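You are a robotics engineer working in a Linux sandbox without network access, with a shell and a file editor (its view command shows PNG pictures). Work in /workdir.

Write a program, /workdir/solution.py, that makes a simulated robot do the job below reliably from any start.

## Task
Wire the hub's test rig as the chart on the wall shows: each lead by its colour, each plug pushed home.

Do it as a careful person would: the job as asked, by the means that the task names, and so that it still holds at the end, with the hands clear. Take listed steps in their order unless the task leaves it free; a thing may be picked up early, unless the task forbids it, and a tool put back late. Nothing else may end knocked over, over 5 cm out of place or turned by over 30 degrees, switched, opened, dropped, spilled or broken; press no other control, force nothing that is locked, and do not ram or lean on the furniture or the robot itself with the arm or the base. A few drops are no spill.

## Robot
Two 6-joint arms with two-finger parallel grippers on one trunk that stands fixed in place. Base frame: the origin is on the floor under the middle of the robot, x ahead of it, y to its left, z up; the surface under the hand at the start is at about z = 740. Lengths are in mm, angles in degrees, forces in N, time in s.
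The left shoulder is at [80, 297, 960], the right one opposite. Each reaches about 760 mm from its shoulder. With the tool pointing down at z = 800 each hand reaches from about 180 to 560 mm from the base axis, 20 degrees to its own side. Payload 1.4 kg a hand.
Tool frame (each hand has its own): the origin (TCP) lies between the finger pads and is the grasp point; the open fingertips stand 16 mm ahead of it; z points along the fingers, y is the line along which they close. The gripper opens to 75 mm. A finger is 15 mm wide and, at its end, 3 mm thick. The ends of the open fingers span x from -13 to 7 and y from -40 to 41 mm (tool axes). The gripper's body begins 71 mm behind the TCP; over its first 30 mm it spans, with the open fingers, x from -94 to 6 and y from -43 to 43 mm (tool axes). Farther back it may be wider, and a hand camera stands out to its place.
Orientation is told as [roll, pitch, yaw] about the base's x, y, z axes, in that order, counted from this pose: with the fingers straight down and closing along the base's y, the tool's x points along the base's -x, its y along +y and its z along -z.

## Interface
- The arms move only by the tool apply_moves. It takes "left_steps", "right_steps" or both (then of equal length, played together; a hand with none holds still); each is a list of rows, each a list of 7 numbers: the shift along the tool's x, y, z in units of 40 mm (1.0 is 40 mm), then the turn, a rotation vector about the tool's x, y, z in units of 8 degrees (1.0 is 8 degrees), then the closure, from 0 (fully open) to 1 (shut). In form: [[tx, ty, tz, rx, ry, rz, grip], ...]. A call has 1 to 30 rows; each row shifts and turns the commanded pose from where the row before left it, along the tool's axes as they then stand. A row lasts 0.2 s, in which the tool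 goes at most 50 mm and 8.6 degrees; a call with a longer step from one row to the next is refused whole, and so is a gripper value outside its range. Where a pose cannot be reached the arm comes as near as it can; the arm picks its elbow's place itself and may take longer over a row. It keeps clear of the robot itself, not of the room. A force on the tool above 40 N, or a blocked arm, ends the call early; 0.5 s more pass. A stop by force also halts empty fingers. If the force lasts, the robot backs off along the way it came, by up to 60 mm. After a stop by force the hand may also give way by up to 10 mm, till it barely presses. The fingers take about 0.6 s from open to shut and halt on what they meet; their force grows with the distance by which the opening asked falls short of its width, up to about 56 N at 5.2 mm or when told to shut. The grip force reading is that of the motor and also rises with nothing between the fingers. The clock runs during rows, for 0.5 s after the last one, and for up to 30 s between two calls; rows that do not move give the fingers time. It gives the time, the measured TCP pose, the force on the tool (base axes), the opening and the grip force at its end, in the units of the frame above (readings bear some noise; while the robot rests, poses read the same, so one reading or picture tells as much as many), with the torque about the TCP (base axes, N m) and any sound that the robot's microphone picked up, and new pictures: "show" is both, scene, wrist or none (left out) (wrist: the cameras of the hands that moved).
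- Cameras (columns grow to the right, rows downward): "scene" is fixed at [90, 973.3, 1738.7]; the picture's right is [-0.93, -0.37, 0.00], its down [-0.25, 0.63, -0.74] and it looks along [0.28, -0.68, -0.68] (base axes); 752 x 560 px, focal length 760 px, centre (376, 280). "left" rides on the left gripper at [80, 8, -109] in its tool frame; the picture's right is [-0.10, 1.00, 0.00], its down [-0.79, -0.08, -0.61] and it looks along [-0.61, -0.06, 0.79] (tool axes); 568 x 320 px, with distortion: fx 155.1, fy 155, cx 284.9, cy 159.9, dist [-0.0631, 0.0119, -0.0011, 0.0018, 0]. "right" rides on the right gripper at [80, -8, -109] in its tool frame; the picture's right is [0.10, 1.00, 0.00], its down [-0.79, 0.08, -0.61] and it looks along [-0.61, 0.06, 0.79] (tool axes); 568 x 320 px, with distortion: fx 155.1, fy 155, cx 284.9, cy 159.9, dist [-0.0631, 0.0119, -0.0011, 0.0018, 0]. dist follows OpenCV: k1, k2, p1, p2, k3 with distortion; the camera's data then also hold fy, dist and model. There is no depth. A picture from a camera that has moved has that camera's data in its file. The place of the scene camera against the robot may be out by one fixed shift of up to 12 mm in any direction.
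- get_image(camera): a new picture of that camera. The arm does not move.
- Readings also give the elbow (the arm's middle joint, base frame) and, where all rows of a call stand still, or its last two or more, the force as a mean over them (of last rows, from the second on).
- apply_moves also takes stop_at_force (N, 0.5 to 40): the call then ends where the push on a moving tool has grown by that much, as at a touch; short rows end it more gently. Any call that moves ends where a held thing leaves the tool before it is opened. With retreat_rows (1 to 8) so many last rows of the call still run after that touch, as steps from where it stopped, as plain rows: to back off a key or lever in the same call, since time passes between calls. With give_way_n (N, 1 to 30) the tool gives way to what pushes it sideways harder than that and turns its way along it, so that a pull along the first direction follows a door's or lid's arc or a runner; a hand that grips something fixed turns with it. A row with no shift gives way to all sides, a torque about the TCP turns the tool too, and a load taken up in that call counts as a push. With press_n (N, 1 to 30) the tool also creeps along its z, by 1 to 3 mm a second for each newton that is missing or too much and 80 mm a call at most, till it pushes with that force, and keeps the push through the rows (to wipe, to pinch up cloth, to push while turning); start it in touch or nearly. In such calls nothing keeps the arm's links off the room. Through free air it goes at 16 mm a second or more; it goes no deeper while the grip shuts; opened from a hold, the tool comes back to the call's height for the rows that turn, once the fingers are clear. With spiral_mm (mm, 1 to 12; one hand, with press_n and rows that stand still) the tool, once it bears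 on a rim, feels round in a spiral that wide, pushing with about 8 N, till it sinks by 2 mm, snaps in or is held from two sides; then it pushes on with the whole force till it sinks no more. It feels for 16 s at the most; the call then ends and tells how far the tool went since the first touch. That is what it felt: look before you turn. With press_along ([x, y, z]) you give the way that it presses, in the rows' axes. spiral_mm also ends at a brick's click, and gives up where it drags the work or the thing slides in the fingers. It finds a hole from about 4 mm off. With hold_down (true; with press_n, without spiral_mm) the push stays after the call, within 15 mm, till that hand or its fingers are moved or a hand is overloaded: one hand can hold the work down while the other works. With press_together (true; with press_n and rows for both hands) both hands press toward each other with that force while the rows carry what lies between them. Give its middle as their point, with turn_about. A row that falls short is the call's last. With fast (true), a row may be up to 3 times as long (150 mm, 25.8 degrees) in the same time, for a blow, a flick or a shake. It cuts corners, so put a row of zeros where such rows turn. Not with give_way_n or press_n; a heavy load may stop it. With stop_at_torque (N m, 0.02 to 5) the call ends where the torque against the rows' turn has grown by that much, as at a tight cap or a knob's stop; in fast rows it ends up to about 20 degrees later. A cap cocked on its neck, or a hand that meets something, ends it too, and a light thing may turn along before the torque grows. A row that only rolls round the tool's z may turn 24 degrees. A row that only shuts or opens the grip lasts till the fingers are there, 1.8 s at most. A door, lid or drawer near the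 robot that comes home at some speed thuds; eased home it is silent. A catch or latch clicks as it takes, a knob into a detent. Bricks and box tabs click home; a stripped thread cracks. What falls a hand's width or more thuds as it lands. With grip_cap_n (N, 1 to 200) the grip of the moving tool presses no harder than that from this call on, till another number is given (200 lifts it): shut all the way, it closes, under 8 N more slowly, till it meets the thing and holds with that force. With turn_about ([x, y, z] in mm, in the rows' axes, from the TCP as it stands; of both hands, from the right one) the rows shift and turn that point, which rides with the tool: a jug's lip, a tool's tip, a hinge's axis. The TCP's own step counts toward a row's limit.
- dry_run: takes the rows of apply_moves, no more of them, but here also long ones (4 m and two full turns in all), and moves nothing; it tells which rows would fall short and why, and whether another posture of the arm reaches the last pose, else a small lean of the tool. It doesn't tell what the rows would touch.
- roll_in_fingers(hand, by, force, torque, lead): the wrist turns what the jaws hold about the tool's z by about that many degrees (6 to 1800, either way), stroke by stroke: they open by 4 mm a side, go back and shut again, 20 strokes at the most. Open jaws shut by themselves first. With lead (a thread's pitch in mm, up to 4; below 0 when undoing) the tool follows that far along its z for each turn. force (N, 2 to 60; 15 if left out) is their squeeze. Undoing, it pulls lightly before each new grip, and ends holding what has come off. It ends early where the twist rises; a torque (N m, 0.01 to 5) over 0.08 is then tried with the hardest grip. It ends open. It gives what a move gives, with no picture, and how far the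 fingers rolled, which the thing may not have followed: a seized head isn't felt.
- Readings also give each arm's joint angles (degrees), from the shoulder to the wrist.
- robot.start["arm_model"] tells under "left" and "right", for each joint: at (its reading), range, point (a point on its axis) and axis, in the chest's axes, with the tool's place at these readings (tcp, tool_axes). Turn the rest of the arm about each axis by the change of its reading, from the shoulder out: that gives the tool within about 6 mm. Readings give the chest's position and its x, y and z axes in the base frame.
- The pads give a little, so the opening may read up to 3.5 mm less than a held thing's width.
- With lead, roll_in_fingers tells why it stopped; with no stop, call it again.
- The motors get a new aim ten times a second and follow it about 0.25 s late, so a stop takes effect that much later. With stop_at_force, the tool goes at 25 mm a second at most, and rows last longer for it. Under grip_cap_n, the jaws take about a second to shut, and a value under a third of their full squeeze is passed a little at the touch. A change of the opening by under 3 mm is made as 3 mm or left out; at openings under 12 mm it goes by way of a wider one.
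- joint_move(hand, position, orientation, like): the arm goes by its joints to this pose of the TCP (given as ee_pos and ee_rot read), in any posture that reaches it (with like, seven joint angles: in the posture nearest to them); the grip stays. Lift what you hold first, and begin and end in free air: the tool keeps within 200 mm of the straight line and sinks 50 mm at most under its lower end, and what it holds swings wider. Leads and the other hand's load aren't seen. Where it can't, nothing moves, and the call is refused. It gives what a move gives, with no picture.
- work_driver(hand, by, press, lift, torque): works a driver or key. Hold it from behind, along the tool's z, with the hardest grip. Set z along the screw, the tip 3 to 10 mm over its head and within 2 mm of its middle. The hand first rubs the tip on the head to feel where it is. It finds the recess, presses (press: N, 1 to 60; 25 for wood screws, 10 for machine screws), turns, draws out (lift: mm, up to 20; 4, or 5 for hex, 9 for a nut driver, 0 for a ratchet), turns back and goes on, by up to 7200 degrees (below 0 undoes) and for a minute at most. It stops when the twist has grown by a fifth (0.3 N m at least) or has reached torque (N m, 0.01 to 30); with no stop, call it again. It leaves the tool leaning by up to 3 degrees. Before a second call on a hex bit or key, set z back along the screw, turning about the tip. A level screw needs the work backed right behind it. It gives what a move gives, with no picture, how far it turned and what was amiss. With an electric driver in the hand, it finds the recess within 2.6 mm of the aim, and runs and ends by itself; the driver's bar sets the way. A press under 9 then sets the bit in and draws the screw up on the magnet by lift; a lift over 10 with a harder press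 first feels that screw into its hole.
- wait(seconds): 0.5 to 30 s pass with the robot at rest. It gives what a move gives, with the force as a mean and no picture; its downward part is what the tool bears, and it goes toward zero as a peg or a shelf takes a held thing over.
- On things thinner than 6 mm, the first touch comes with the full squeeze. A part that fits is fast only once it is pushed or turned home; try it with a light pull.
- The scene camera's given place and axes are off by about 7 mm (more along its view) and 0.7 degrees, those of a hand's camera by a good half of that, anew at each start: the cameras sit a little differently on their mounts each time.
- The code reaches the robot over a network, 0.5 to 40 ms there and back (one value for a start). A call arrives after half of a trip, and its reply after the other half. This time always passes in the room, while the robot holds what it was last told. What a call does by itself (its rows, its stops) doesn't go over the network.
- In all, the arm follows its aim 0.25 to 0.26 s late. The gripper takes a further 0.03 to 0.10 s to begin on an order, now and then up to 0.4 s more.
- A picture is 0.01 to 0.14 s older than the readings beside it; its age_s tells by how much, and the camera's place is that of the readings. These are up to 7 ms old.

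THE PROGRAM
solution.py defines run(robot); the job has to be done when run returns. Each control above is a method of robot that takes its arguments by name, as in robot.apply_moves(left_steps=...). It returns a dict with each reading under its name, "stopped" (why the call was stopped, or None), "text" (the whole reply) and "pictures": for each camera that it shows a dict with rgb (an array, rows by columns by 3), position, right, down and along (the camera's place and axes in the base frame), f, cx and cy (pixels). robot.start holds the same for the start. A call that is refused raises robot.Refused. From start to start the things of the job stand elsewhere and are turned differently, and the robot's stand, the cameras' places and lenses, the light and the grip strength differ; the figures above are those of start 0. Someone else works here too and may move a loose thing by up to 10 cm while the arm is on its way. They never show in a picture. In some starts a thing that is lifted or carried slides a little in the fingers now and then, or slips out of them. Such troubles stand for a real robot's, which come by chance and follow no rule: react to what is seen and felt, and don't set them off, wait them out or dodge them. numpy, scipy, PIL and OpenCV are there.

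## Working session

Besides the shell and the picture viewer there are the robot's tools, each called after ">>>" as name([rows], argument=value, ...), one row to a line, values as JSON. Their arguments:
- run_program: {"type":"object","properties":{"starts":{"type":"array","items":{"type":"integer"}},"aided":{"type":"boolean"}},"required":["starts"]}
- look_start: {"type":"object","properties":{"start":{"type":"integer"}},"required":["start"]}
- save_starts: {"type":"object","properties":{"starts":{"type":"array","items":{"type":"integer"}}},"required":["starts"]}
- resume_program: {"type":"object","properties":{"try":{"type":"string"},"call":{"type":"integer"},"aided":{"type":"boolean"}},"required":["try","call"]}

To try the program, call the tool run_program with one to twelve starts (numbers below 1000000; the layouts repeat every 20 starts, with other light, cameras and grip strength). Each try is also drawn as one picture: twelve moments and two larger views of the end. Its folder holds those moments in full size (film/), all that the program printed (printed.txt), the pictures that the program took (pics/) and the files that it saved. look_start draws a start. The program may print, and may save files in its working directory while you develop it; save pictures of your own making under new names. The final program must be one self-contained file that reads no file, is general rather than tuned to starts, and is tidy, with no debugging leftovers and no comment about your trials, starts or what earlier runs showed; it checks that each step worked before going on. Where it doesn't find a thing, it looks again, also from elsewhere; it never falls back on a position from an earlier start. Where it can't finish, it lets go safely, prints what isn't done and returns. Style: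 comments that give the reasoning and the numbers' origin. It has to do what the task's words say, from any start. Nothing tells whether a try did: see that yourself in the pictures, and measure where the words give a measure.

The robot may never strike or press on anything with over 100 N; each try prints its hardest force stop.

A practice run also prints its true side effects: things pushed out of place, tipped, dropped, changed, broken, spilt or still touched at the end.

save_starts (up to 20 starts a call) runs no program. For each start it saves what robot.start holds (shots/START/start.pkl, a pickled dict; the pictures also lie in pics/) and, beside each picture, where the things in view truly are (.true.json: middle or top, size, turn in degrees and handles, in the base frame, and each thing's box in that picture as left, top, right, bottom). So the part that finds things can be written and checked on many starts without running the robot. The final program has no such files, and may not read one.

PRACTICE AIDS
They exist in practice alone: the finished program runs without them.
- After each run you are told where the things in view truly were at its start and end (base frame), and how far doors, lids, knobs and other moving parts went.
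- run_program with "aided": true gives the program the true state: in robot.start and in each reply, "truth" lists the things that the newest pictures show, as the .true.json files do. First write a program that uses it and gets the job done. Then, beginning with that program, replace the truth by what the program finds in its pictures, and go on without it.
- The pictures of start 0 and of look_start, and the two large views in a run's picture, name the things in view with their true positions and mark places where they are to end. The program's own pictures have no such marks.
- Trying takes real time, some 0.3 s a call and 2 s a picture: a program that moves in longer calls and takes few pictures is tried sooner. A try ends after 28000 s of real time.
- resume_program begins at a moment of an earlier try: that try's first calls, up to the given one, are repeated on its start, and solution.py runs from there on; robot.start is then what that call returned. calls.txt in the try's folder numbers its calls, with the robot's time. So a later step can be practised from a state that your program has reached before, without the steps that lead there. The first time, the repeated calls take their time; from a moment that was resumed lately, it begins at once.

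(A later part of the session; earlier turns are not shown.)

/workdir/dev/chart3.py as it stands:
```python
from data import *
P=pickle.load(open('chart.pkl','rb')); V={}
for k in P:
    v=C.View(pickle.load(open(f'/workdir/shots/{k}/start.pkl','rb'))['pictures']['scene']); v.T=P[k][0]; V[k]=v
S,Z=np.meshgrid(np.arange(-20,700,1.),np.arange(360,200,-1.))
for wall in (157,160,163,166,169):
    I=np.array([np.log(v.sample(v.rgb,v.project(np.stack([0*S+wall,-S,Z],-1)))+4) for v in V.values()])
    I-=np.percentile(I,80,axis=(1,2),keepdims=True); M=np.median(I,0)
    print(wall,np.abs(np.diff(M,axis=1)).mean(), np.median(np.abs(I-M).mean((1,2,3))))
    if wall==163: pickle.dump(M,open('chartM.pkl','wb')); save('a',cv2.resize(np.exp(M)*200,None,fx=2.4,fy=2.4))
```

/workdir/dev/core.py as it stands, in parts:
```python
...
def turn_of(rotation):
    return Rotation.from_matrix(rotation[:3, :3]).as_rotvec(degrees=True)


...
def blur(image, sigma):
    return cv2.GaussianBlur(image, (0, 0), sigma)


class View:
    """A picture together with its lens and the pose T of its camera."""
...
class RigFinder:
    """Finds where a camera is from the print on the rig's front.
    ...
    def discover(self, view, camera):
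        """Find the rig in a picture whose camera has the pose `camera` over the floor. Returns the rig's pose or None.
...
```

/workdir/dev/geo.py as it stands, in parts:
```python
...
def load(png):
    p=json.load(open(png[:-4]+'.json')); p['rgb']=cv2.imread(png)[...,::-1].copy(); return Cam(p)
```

View /workdir/dev/a.png

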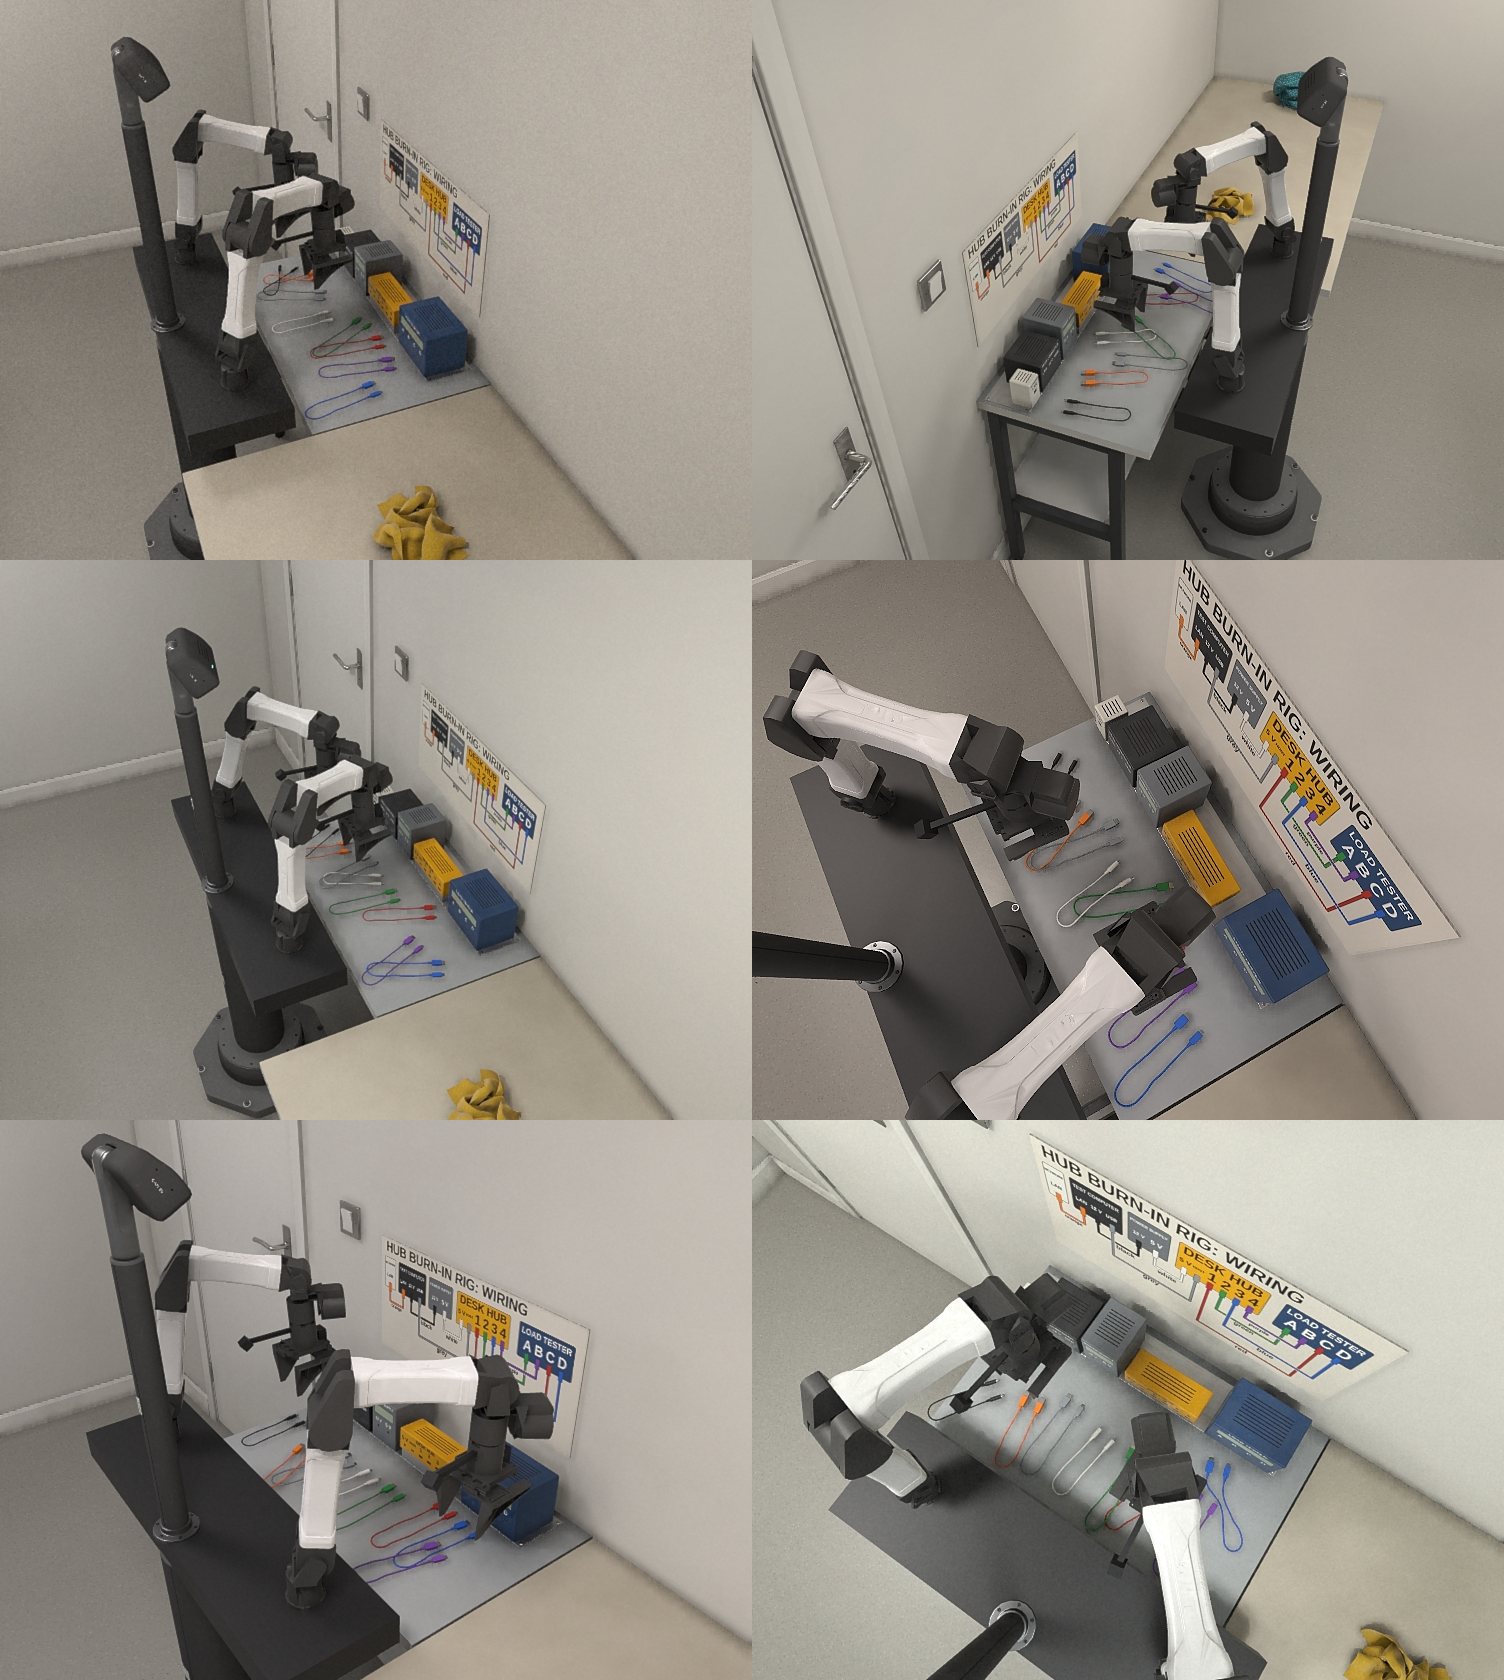

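```bash
cd /workdir/dev; cat > disc.py <<'E'
from data import *
F=C.RigFinder(); P=pickle.load(open('chart.pkl','rb')); n=0; E=[]
for k in list(range(20))+list(range(200,280)):
    st=pickle.load(open(f'/workdir/shots/{k}/start.pkl','rb')); row=[]
    for cam in ('left','right'):
        v=C.View(st['pictures'][cam]); rig=F.discover(v,v.told)
        if rig is None: row.append(None)
        else:
            row.append(v.landmarks)
            if k in P: E.append(np.r_[rig[:2,3]-P[k][2][:2,3],rig[2,3]-787.4])
    if None in row or k not in P: print(k,k in P,row,end=' | ')
E=np.array(E); print(); print(len(E),E.mean(0),E.std(0),np.abs(E).max(0))
E
time python3 disc.py; cd ..; python3 - <<'E'
import cv2,numpy as np,pickle
ks=(233,238,247,269)
ims=[np.hstack([cv2.imread(f'shots/{k}/pics/000_{c}.png')[::-1,::-1] for c in ('left','right')]) for k in ks]
cv2.imwrite('dev/a.png',np.vstack(ims))
S=[pickle.load(open(f'shots/{k}/start.pkl','rb')) for k in list(range(20))+list(range(200,280))]
for key in ('left_ee_pos','right_ee_pos','left_ee_rot','right_ee_rot'):
    a=np.array([s[key] for s in S]); print(key,a.min(0),a.max(0))
print([S[k]['left_ee_pos'] for k in (0,20,40,60)])
E
```

```text
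0 True [None, 10] | 1 True [None, None] | 2 True [None, None] | 3 True [None, 11] | 4 True [None, None] | 5 True [None, 17] | 6 True [None, None] | 7 True [None, None] | 8 True [None, 14] | 9 True [None, 14] | 10 True [None, 9] | 11 True [None, 10] | 12 True [None, None] | 14 True [None, None] | 15 True [None, 12] | 16 True [None, None] | 17 True [None, None] | 18 True [None, None] | 19 True [None, None] | 201 True [13, None] | 202 True [None, None] | 203 True [None, 10] | 204 True [None, None] | 205 True [None, 13] | 206 True [None, None] | 207 True [None, None] | 208 True [None, None] | 209 True [None, None] | 210 True [None, None] | 211 True [None, None] | 212 True [None, 13] | 213 True [None, None] | 214 True [11, None] | 215 True [14, None] | 216 True [None, None] | 217 True [None, None] | 218 True [None, None] | 219 True [None, 9] | 220 True [12, None] | 221 True [None, None] | 222 True [None, None] | 223 True [None, None] | 224 True [13, None] | 226 True [9, None] | 227 True [None, None] | 228 True [None, None] | 229 True [None, None] | 230 True [None, None] | 231 True [None, 10] | 232 True [None, None] | 233 False [None, None] | 234 True [12, None] | 235 True [None, None] | 236 True [None, 9] | 237 True [9, None] | 238 False [13, None] | 239 True [12, None] | 240 True [18, None] | 241 True [None, None] | 242 True [None, 11] | 243 True [None, 13] | 244 True [13, None] | 246 True [None, None] | 247 False [None, None] | 248 True [None, 9] | 249 True [9, None] | 250 True [16, None] | 251 True [None, None] | 252 True [None, None] | 253 True [None, None] | 254 True [None, None] | 255 True [18, None] | 256 True [None, None] | 257 True [None, 11] | 258 True [None, 9] | 259 True [None, None] | 261 True [None, 9] | 262 True [None, 10] | 263 True [None, None] | 264 True [None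, 12] | 265 True [None, None] | 266 True [None, None] | 267 True [None, 14] | 268 True [None, None] | 269 False [10, None] | 270 True [None, None] | 271 True [14, None] | 272 True [None, None] | 273 True [9, None] | 274 True [None, None] | 275 True [None, None] | 276 True [None, None] | 277 True [None, 11] | 278 True [None, 9] | 279 True [None, 9] | 
52 [-1.71 -2.82  4.16] [27.28 17.23 13.84] [91.37 52.95 36.09]
left_ee_pos [241.8  17.6 992.8] [ 340.6  468.2 1033.7]
right_ee_pos [ 242.3 -475.2  992.5] [ 352.2   -7.7 1033.8]
left_ee_rot [-1.2 -1.2 -0.4] [1.2 0.7 0.4]
right_ee_rot [-1.3 -1.6 -0.8] [1.4 1.3 0.5]
[[294.1, 261.8, 1030.6], [340.6, 254.6, 995.6], [320.6, 228.6, 1017.0], [307.3, 248.0, 995.5]]
real	0m48.662s
user	0m49.187s
sys	0m0.610s
```

View /workdir/dev/a.png

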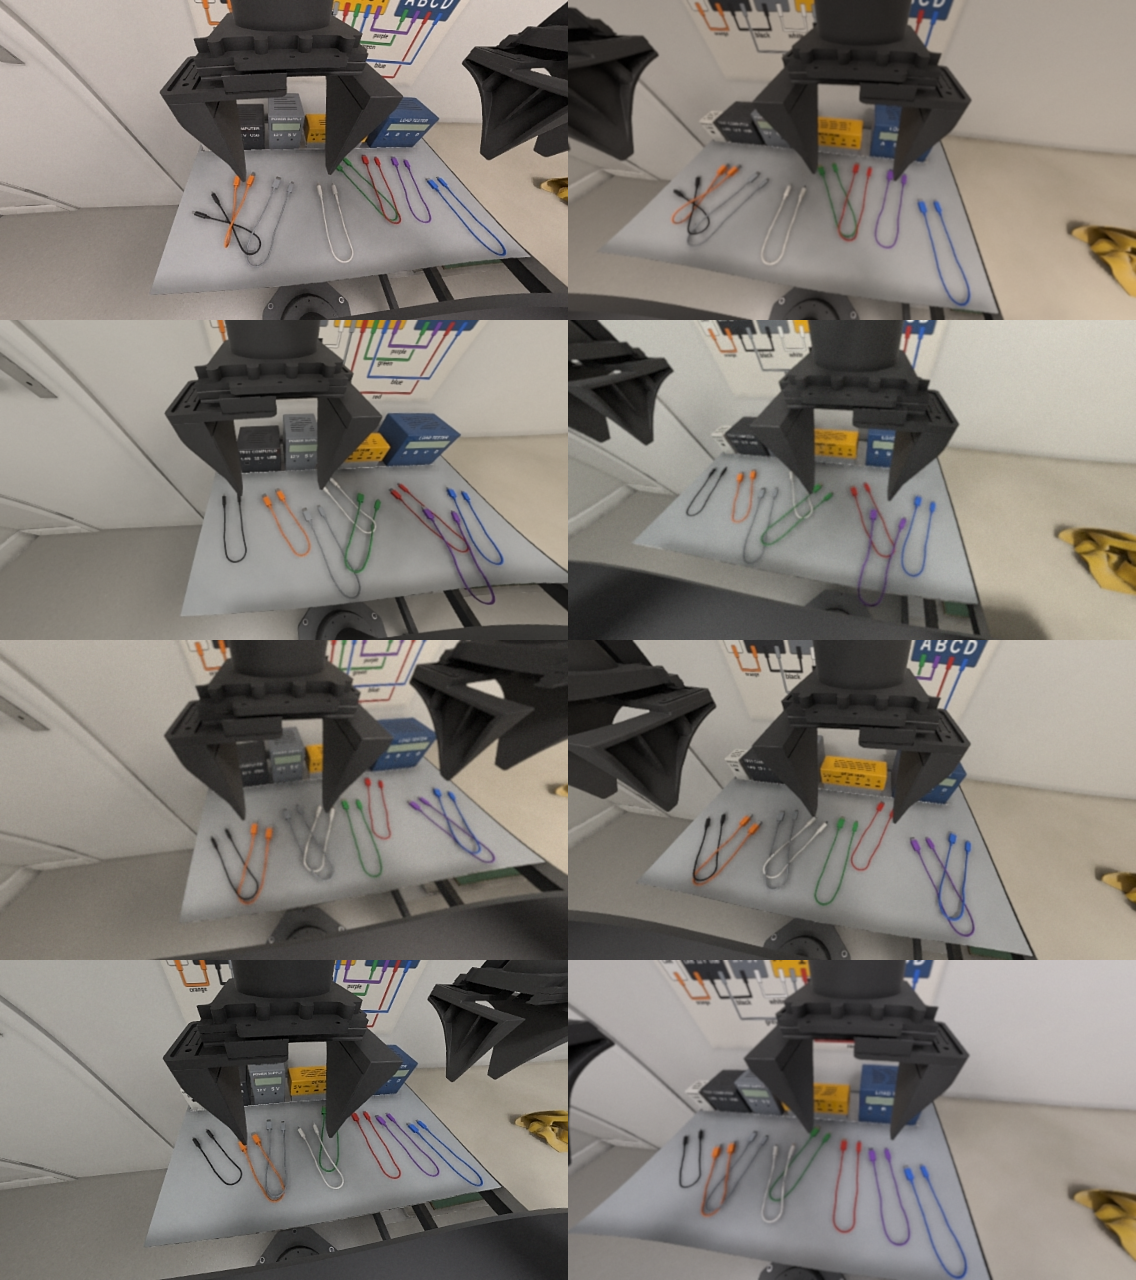

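```bash
cd /workdir/dev; python3 - <<'E'
from data import *
P=pickle.load(open('chart.pkl','rb'))
A=np.array([np.r_[v[2][:3,3],C.turn_of(v[2])] for v in P.values()])
print(A.min(0),A.max(0),A.std(0))
for L in range(20): print(L,[tuple(P[k][2][:2,3].round().astype(int).tolist()) for k in (L,200+L,220+L,240+L,260+L) if k in P])
for k in (13,233):
    j=json.load(open(f'/workdir/shots/{k}/pics/000_scene.true.json'))
    j=j if isinstance(j,list) else j.get('things',j)
    print(k,[(t['name'],t['centre'][:2]) for t in j][:20])
E
```

```text
[473.8  219.75 754.78  -0.86  -1.06  -0.72] [566.53 446.83 813.42   0.9    0.86   1.13] [24.22 58.09 11.31  0.42  0.41  0.37]
0 [(502, 434), (498, 447), (488, 431), (485, 429), (501, 422)]
1 [(553, 290), (541, 280), (550, 291), (545, 300), (526, 302)]
2 [(535, 235), (540, 244), (544, 235), (538, 235), (538, 246)]
3 [(539, 319), (551, 358), (532, 345), (532, 328), (533, 339)]
4 [(542, 351), (524, 315), (534, 329), (556, 313), (513, 342)]
5 [(544, 393), (536, 399), (512, 393), (546, 400), (537, 404)]
6 [(552, 279), (549, 288), (554, 303), (525, 283), (529, 283)]
7 [(534, 237), (545, 220), (532, 252), (527, 243)]
8 [(485, 355), (482, 323), (501, 358), (483, 341), (474, 341)]
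9 [(566, 299), (548, 285), (546, 282), (534, 293)]
10 [(491, 382), (486, 396), (489, 378), (486, 380), (485, 398)]
11 [(480, 277), (492, 296), (492, 305), (492, 286), (499, 314)]
12 [(528, 288), (567, 281), (542, 295), (520, 304), (549, 287)]
13 [(528, 344), (544, 334), (550, 342), (544, 341)]
14 [(557, 311), (549, 342), (536, 344), (531, 341), (531, 352)]
15 [(480, 377), (478, 400), (491, 371), (491, 416), (507, 402)]
16 [(536, 224), (541, 239), (548, 242), (557, 242), (556, 243)]
17 [(542, 292), (544, 287), (540, 303), (531, 277), (541, 297)]
18 [(538, 431), (523, 424), (532, 433), (539, 431)]
19 [(545, 349), (532, 346), (534, 335), (543, 339), (528, 338)]
13 [('black test lead', [311.0, 242.0]), ('black round plug', [346.0, 325.0]), ('black round plug', [386.0, 300.0]), ('orange test lead', [339.0, 246.0]), ('orange network plug', [432.0, 252.0]), ('orange network plug', [432.0, 217.0]), ('grey test lead', [313.0, 176.0]), ('grey wide plug', [420.0, 151.0]), ('grey narrow plug', [405.0, 115.0]), ('white test lead', [300.0, 22.0]), ('white round plug', [394.0, 40.0]), ('white round plug', [393.0, 0.0]), ('green test lead', [381.0, -99.0]), ('green wide plug', [469.0, -32.0]), ('green narrow plug', [486.0, -68.0]), ('red test lead', [379.0, -135.0])]
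233 [('black test lead', [311.0, 242.0]), ('black round plug', [346.0, 325.0]), ('black round plug', [386.0, 300.0]), ('orange test lead', [339.0, 246.0]), ('orange network plug', [432.0, 252.0]), ('orange network plug', [432.0, 217.0]), ('grey test lead', [313.0, 176.0]), ('grey wide plug', [420.0, 151.0]), ('grey narrow plug', [405.0, 115.0]), ('white test lead', [300.0, 22.0]), ('white round plug', [394.0, 40.0]), ('white round plug', [393.0, 0.0]), ('green test lead', [381.0, -99.0]), ('green wide plug', [469.0, -32.0]), ('green narrow plug', [486.0, -68.0]), ('red test lead', [379.0, -135.0])]
```

```bash
cd /workdir/dev; sed -i 's/(157,160,163,166,169)/(150,152,153,154,155,156,157)/; s/wall==163/wall==154/' chart3.py; python3 chart3.py; python3 - <<'E'
from data import *
M=pickle.load(open('chartM.pkl','rb')); S=np.arange(-20,700,1.); Z=np.arange(360,200,-1.)
row=M[(Z<262)&(Z>245)].mean(0); d=-row.min(1)
from scipy.signal import find_peaks
for i in find_peaks(C.blur(d[None].astype(np.float32),1.5)[0],prominence=0.08)[0]:
    w=np.maximum(d[i-7:i+8]-0.05,0); print(round(float((S[i-7:i+8]*w).sum()/w.sum()),1),row[i-1:i+2].mean(0))
E
```

```text
150 0.030096976 0.15929753
152 0.034247518 0.13128188
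153 0.035724625 0.11279429
154 0.038440105 0.093796045
155 0.041464694 0.074991435
156 0.03725131 0.0929112
157 0.034404628 0.12031983
39.1 [-0.25 -0.51 -0.71]
92.7 [-0.28 -0.53 -0.73]
124.7 [-0.98 -0.99 -1.03]
156.5 [-0.47 -0.44 -0.42]
213.5 [-1.04 -1.05 -1.09]
247.6 [-0.14 -0.13 -0.13]
309.6 [-0.14 -0.13 -0.12]
334.6 [-0.47 -0.44 -0.41]
361.5 [-0.43 -0.97 -1.01]
388.1 [-0.92 -0.52 -0.84]
414.6 [-1.04 -0.77 -0.3 ]
441.3 [-0.67 -0.92 -0.43]
513.5 [-0.87 -0.46 -0.75]
545.7 [-0.65 -0.94 -0.38]
577.7 [-0.34 -1.11 -1.16]
609.7 [-1.16 -0.74 -0.21]
665.5 [-0.34 -0.33 -0.34]
```

View /workdir/dev/a.png

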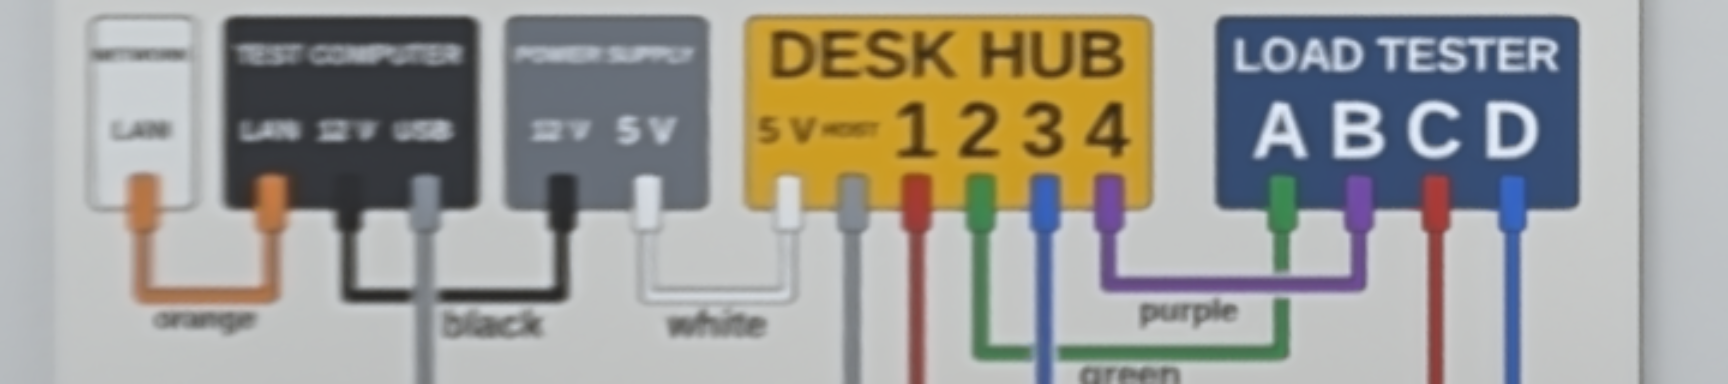

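```bash
cd /workdir && ls && wc -l src/*.py && cat dev/build.sh && cat src/0*.py src/10_geometry.py
```

```text
dev
old
pics
runs
shots
solution.py
src
start0
     2 src/05_debug.py
   118 src/10_geometry.py
   216 src/20_rig.py
   316 src/30_arm.py
   167 src/40_plugs.py
   224 src/45_bench.py
   353 src/50_hand.py
   738 src/60_job.py
  2134 total
#!/bin/bash
cd /workdir; cat src/[0-9]*.py > dev/core.py; cp dev/core.py solution.py
import sys; sys.path.insert(0,'/workdir/dev')   #DBG
from dbg import log, note, odd, record, truth, layout   #DBG
import copy
import itertools
from collections import Counter

import cv2
import numpy as np
from PIL import Image, ImageDraw, ImageFont
from scipy.optimize import least_squares
from scipy.spatial.transform import Rotation

# ------------------------------------------------------------------ geometry
# Poses are 4 x 4 matrices, lengths are mm and angles degrees. The "rig frame"
# has its origin in the middle of the first socket, x into the boxes' common
# front, y to the left and z up.

FINGERS_DOWN = np.diag([-1.0, 1.0, -1.0])


def pose(rotation=None, position=(0, 0, 0)):
    T = np.eye(4)
    T[:3, :3] = np.eye(3) if rotation is None else rotation
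    T[:3, 3] = position
    return T


def turn(vector):
    """Rotation matrix of a rotation vector in degrees."""
    return cv2.Rodrigues(np.radians(np.asarray(vector, float)))[0]


def turn_of(rotation):
    return Rotation.from_matrix(rotation[:3, :3]).as_rotvec(degrees=True)


def nudge(x):
    """The pose that shifts by x[:3] and turns by the rotation vector x[3:6]."""
    return pose(turn(x[3:6]), x[:3])


def nudge_of(T):
    return np.r_[T[:3, 3], turn_of(T)]


def shift(x=0.0, y=0.0, z=0.0):
    return pose(position=(x, y, z))


def inverse(T):
    return pose(T[:3, :3].T, -T[:3, :3].T @ T[:3, 3])


def carry(T, points):
    return np.asarray(points, float) @ T[:3, :3].T + T[:3, 3]


def euler(roll=0.0, pitch=0.0, yaw=0.0):
    return Rotation.from_euler("xyz", [roll, pitch, yaw], degrees=True).as_matrix()


def leaning(position, lean, yaw=0.0):
    """Tool pose with the fingers pointing down and `lean` degrees forward."""
    return pose(euler(0, -lean, yaw) @ FINGERS_DOWN, position)


def heading(T):
    """Which way a pose's x axis points, seen from above."""
    return np.degrees(np.arctan2(T[1, 0], T[0, 0]))


def blur(image, sigma):
    return cv2.GaussianBlur(image, (0, 0), sigma)


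class View:
    """A picture together with its lens and the pose T of its camera."""

    def __init__(self, picture):
        self.rgb = picture["rgb"].astype(np.float32)
        self.grey = self.rgb @ np.float32([0.4, 0.45, 0.15])
        self.focal = np.array([picture["f"], picture.get("fy", picture["f"])], float)
        self.centre = np.array([picture["cx"], picture["cy"]], float)
        self.dist = np.array(picture.get("dist", np.zeros(5)), float)
        axes = np.array([picture[k] for k in ("right", "down", "along")], float).T
        self.told = pose(Rotation.from_matrix(axes).as_matrix(), picture["position"])
        self.T = self.told

    def project(self, points, T=None):
        """Pixels of points; those behind or far beside the lens land far outside."""
        T = self.T if T is None else T
        q = (np.asarray(points, float) - T[:3, 3]) @ T[:3, :3]
        depth = np.maximum(q[..., 2], 1e-3)
        x, y = np.clip(q[..., 0] / depth, -4, 4), np.clip(q[..., 1] / depth, -4, 4)
        k1, k2, p1, p2, k3 = self.dist
        r2 = x * x + y * y
        k = 1 + r2 * (k1 + r2 * (k2 + r2 * k3))
        u = x * k + 2 * p1 * x * y + p2 * (r2 + 2 * x * x)
        v = y * k + 2 * p2 * x * y + p1 * (r2 + 2 * y * y)
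        return np.stack([u, v], -1) * self.focal + self.centre

    def rays(self, pixels):
        matrix = np.array([[self.focal[0], 0, self.centre[0]], [0, self.focal[1], self.centre[1]], [0, 0, 1]])
        flat = cv2.undistortPoints(np.asarray(pixels, float).reshape(-1, 1, 2), matrix, self.dist)[:, 0]
        return np.c_[flat, np.ones(len(flat))] @ self.T[:3, :3].T

    def on_level(self, pixels, z):
        rays = self.rays(pixels)
        return self.T[:3, 3] + rays * ((z - self.T[2, 3]) / rays[:, 2])[:, None]

    def inside(self, pixels, margin=2):
        size = np.array(self.grey.shape[::-1])
        return np.all((pixels > margin) & (pixels < size - 1 - margin), axis=-1)

    @staticmethod
    def sample(image, pixels):
        pixels = pixels.astype(np.float32)
        return cv2.remap(image, pixels[..., 0], pixels[..., 1], cv2.INTER_LINEAR, borderMode=cv2.BORDER_REPLICATE)
```

```bash
cd /workdir && cat src/20_rig.py
```

```text
# ------------------------------------------------------------------- the rig
# The rig's make: five boxes screwed to one plate, their fronts flush and all
# sockets in one row. The numbers were measured from close pictures (good to
# 0.2 mm); "s" is the distance to the right of the first socket, so y = -s.

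BENCH = -47.4   # the bench top lies this far under the row of sockets
WALL = 157.0    # and the chart this far behind the fronts

SOCKETS = {     # name: (s, the kind of plug that it takes)
    "network LAN": (0, "network"), "computer LAN": (60, "network"),
    "computer 12 V": (96, "round"), "computer USB": (132, "wide"),
    "supply 12 V": (196, "round"), "supply 5 V": (236, "round"),
    "hub 5 V": (302, "round"), "hub HOST": (332, "narrow"),
    "hub 1": (362, "wide"), "hub 2": (392, "wide"), "hub 3": (422, "wide"), "hub 4": (452, "wide"),
    "tester A": (533, "narrow"), "tester B": (569, "narrow"),
    "tester C": (605, "narrow"), "tester D": (641, "narrow"),
}
# Each lead's sockets as the chart shows them, the left one first. The leads are done in this order: a wide
# span draws its cord close to the rig, which leaves the most room for the leads that wait behind it.
CHART = {
    "red": ("hub 1", "tester C"), "green": ("hub 2", "tester A"),
    "purple": ("hub 4", "tester B"), "blue": ("hub 3", "tester D"),
    "orange": ("network LAN", "computer LAN"), "grey": ("computer USB", "hub HOST"),
    "white": ("supply 5 V", "hub 5 V"), "black": ("computer 12 V", "supply 12 V"),
}
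MOUTHS = {"network": (13.2, 9.4), "round": (6.2, 6.2), "wide": (13.0, 5.4), "narrow": (9.2, 3.4)}
FRONTS = [      # left, right, bottom, top, grey of the paint, grey of the print
    (-22, 24, -43, 38, 180, 35), (41, 152, -43, 49, 46, 200), (172, 260, -43, 78, 85, 205),
    (283.5, 470, -15, 39, 118, 35), (503, 669, -43, 79, 60, 205),
]
DISPLAYS = [(180.2, 254.0, 34.1, 57.9), (520.0, 653.5, 34.1, 57.9)]
LABELS = [      # text, middle (s, z), width, height
    ("NETWORK", 0.23, 31.46, 39.6, 5.7), ("LAN", 0.58, 17.61, 23.8, 8.6),
    ("TEST COMPUTER", 96.87, 41.47, 97.4, 8.4), ("LAN", 60.37, 17.63, 23.9, 8.7),
    ("12 V", 96.34, 17.84, 25.1, 8.7), ("USB", 131.98, 17.78, 24.3, 8.8),
    ("POWER SUPPLY", 217.45, 71.51, 78.0, 7.1), ("12 V", 196.28, 17.69, 25.1, 8.7),
    ("5 V", 236.11, 17.61, 23.3, 11.0), ("DESK HUB", 376.93, 31.52, 67.0, 9.3),
    ("5 V", 302.0, 17.64, 23.4, 10.9), ("HOST", 332.1, 17.64, 25.2, 6.5),
    ("1", 360.79, 17.6, 5.3, 10.9), ("2", 391.49, 17.71, 7.9, 10.9),
    ("3", 421.54, 17.67, 7.7, 10.9), ("4", 451.59, 17.53, 9.1, 11.1),
    ("LOAD TESTER", 586.41, 71.49, 90.3, 9.5), ("A", 532.5, 17.42, 10.9, 11.2),
    ("B", 568.62, 17.67, 9.6, 10.9), ("C", 604.49, 17.71, 10.0, 11.0), ("D", 640.58, 17.66, 9.6, 10.8),
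]
STRIP = (-70.0, 720.0, -60.0, 120.0)   # the part of the front plane that is looked at


def draw_front():
    """The rig's front as a grey drawing, 4 pixels to the mm."""
    image = np.full((int(4 * (STRIP[3] - STRIP[2])), int(4 * (STRIP[1] - STRIP[0]))), 120, np.float32)
    s = STRIP[0] + (np.arange(image.shape[1]) + 0.5) / 4
    z = STRIP[3] - (np.arange(image.shape[0]) + 0.5) / 4

    def paint(cover, grey):
        image[:] += np.clip(cover, 0, 1) * (grey - image)

    def box(left, right, bottom, top):
        across = np.clip(4 * np.minimum(s - left, right - s) + 0.5, 0, 1)
        return np.outer(np.clip(4 * np.minimum(z - bottom, top - z) + 0.5, 0, 1), across)

    for *edges, grey, _ in FRONTS:
        paint(box(*edges), grey)
    for left, right, bottom, top in DISPLAYS:
        paint(box(left - 1, right + 1, bottom - 1, top + 1), 35)
        paint(box(left, right, bottom, top), 133)
    for at, kind in SOCKETS.values():
        for rim, grey in ((0.9, 105), (0, 35)):
            w, h = np.array(MOUTHS[kind]) / 2 + rim
            disc = 4 * (w - np.hypot(s - at, z[:, None])) + 0.5
            paint(disc if kind == "round" else box(at - w, at + w, -h, h), grey)
    font = ImageFont.load_default(100)
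    for text, at, level, width, height in LABELS:
        sheet = Image.new("L", (1100, 160))
        ImageDraw.Draw(sheet).text((20, 10), text, 255, font, stroke_width=3)
        word = np.asarray(sheet.crop(sheet.getbbox()), np.float32) / 255
        u = ((s - at) / width + 0.5) * word.shape[1] + 9.5
        v = ((level - z) / height + 0.5) * word.shape[0] + 9.5
        cover = View.sample(blur(np.pad(word, 10), 2), np.stack(np.meshgrid(u, v), -1))
        paint(cover, next(f[5] for f in FRONTS if f[0] < at < f[1]))
    return image


def landmarks():
    """Small patches of the front (left, right, bottom, top) that fix a camera well."""
    patches = []
    for _, at, level, width, height in LABELS:
        pieces = max(1, round(width / 30))
        cuts = at + np.linspace(-1, 1, pieces + 1) * (width / 2 + (4 if width < 12 else 1.5))
        patches += [(a, b, level - height / 2 - 2, level + height / 2 + 2) for a, b in zip(cuts, cuts[1:])]
    for left, right, bottom, top in DISPLAYS:
        patches += [(left - 4, left + 12, bottom - 4, top + 4), (right - 12, right + 4, bottom - 4, top + 4)]
    return patches


class RigFinder:
    """Finds where a camera is from the print on the rig's front.

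    The picture is redrawn as the front would look from straight ahead if the
    camera's guessed pose were right. Where patches of the drawing turn up in
    it tells how the pose has to be corrected; this is done from coarse to fine.
    """

    def __init__(self):
        self.drawing = draw_front()
        self.scaled = {}
        self.fine = landmarks()
        self.coarse = [(-22, 24, -10, 38), (41, 152, -10, 49), (172, 260, -10, 78), (283, 365, -15, 39),
                       (345, 410, -15, 39), (385, 470, -15, 39), (503, 590, -10, 79), (582, 669, -10, 79)]

    def _scale(self, mm):
        if mm not in self.scaled:
            s = np.arange(STRIP[0], STRIP[1], mm)
            z = np.arange(STRIP[3], STRIP[2], -mm)
            S, Z = np.meshgrid(s, z)
            pixels = np.stack([4 * (S - STRIP[0]) - 0.5, 4 * (STRIP[3] - Z) - 0.5], -1)
            self.scaled[mm] = np.stack([0 * S, -S, Z], -1), View.sample(blur(self.drawing, 4 * mm), pixels)
        return self.scaled[mm]

    def matches(self, view, patches, mm, reach, least):
        """For each patch that is found: its place on the rig, its pixel and its likeness."""
        plane, drawing = self._scale(mm)
        pixels = view.project(plane)
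        seen = view.inside(pixels)
        strip = view.sample(view.grey, pixels)
        places, found, likeness = [], [], []
        pad = int(reach / mm)
        for left, right, bottom, top in patches:
            u0, u1 = int((left - STRIP[0]) / mm), int((right - STRIP[0]) / mm) + 2
            v0, v1 = int((STRIP[3] - top) / mm), int((STRIP[3] - bottom) / mm) + 2
            a, b = max(u0 - pad, 0), max(v0 - pad, 0)
            if not seen[b:v1 + pad, a:u1 + pad].any():
                continue
            score = cv2.matchTemplate(strip[b:v1 + pad, a:u1 + pad], drawing[v0:v1, u0:u1], cv2.TM_CCOEFF_NORMED)
            _, best, _, (i, j) = cv2.minMaxLoc(score)
            if best < least or not (0 < i < score.shape[1] - 1 and 0 < j < score.shape[0] - 1):
                continue
            if not seen[b + j:b + j + v1 - v0, a + i:a + i + u1 - u0].all():
                continue
            across, down = peak(score[j, i - 1:i + 2]), peak(score[j - 1:j + 2, i])
            middle = plane[(v0 + v1) // 2, (u0 + u1) // 2]
            places.append(middle)
            found.append(middle - mm * np.array([0, a + i + across - u0, b + j + down - v0]))
            likeness.append(best)
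        return np.reshape(places, (-1, 3)), view.project(np.reshape(found, (-1, 3))), np.array(likeness)

    def locate(self, view, doubt):
        """Correct view.T, whose error (a nudge) has the covariance `doubt`.

        Returns the information matrix of what was seen, or None, with view.T
        left as it was, if too few landmarks agree.
        """
        guess = view.T
        whiten = np.linalg.inv(np.linalg.cholesky(doubt))
        stages = [(self.fine, 1.0, 8, 0.6, 1.0), (self.fine, 0.6, 3, 0.7, 0.2)]
        if np.trace(doubt[:3, :3]) > 6 ** 2:
            stages = [(self.coarse, 2.0, 50, 0.5, 3.0), (self.coarse, 2.0, 20, 0.5, 2.0)] + stages[:1] + stages
        for patches, mm, reach, least, noise in stages:
            places, pixels, _ = self.matches(view, patches, mm, reach, least)
            if len(places) < 2:
                view.T = guess
                return None
            start = view.T

            def misfit(x):
                error = (view.project(places, start @ nudge(x)) - pixels) / noise
                error /= (1 + (error ** 2).sum(1, keepdims=True) / 4) ** 0.35   # lets wrong matches count little
                return np.r_[error.ravel(), whiten @ nudge_of(inverse(guess) @ start @ nudge(x))]

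            fit = least_squares(misfit, np.zeros(6), x_scale=[1, 1, 1, 0.2, 0.2, 0.2], method="lm")
            view.T = start @ nudge(fit.x)
        agree = np.linalg.norm(view.project(places) - pixels, axis=1) < 0.5
        view.landmarks = int(agree.sum())
        if agree.sum() < 6 or agree.mean() < 0.6:
            view.T = guess
            return None
        seen = fit.jac[:-6][np.repeat(agree, 2)]
        return seen.T @ seen

    def mouth_likeness(self, view, socket):
        """How well a picture shows this socket's empty mouth (1 at best), or None where it is out of sight."""
        s, kind = SOCKETS[socket]
        plane, drawing = self._scale(0.6)
        w, h = np.array(MOUTHS[kind]) / 2 + 3.5
        u0, u1 = int((s - w - STRIP[0]) / 0.6), int((s + w - STRIP[0]) / 0.6) + 2
        v0, v1 = int((STRIP[3] - h) / 0.6), int((STRIP[3] + h) / 0.6) + 2
        pixels = view.project(plane[v0 - 1:v1 + 1, u0 - 1:u1 + 1])
        if not view.inside(pixels).all() or view.sample(hand_mask(view), pixels).max() > 0.1:
            return None
        return cv2.matchTemplate(view.sample(view.grey, pixels), drawing[v0:v1, u0:u1], cv2.TM_CCOEFF_NORMED).max()

    def discover(self, view, camera):
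        """Find the rig in a picture whose camera has the pose `camera` over the floor. Returns the rig's pose or None.

        The hub, the one large yellow thing with that print, gives the first guess.
        """
        hue, colour, light = cv2.split(cv2.cvtColor(blur(view.rgb, 1).astype(np.uint8), cv2.COLOR_RGB2HSV))
        yellow = (hue > 16) & (hue < 32) & (colour > 140) & (light > 70)
        _, _, stats, middles = cv2.connectedComponentsWithStats(yellow.astype(np.uint8))
        for blob in 1 + np.argsort(-stats[1:, cv2.CC_STAT_AREA])[:4]:
            view.T = camera
            hub = view.on_level(middles[blob], BENCH_HEIGHT - BENCH + 22)[0]
            for farther in (0, -30, 30, -60, 60):
                rig = shift(*(hub + [farther - 12, 377, -22]))
                view.T = inverse(rig) @ camera
                if self.locate(view, np.diag([25, 25, 25, 3, 3, 3]) ** 2) is not None and view.landmarks >= 9:
                    return camera @ inverse(view.T)
        return None


def peak(three):
    """Where a parabola through three neighbouring values peaks."""
    return 0.5 * (three[0] - three[2]) / min(three[0] - 2 * three[1] + three[2], -1e-9)


BENCH_HEIGHT = 740.0   # over the floor, as the robot's description gives it
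```

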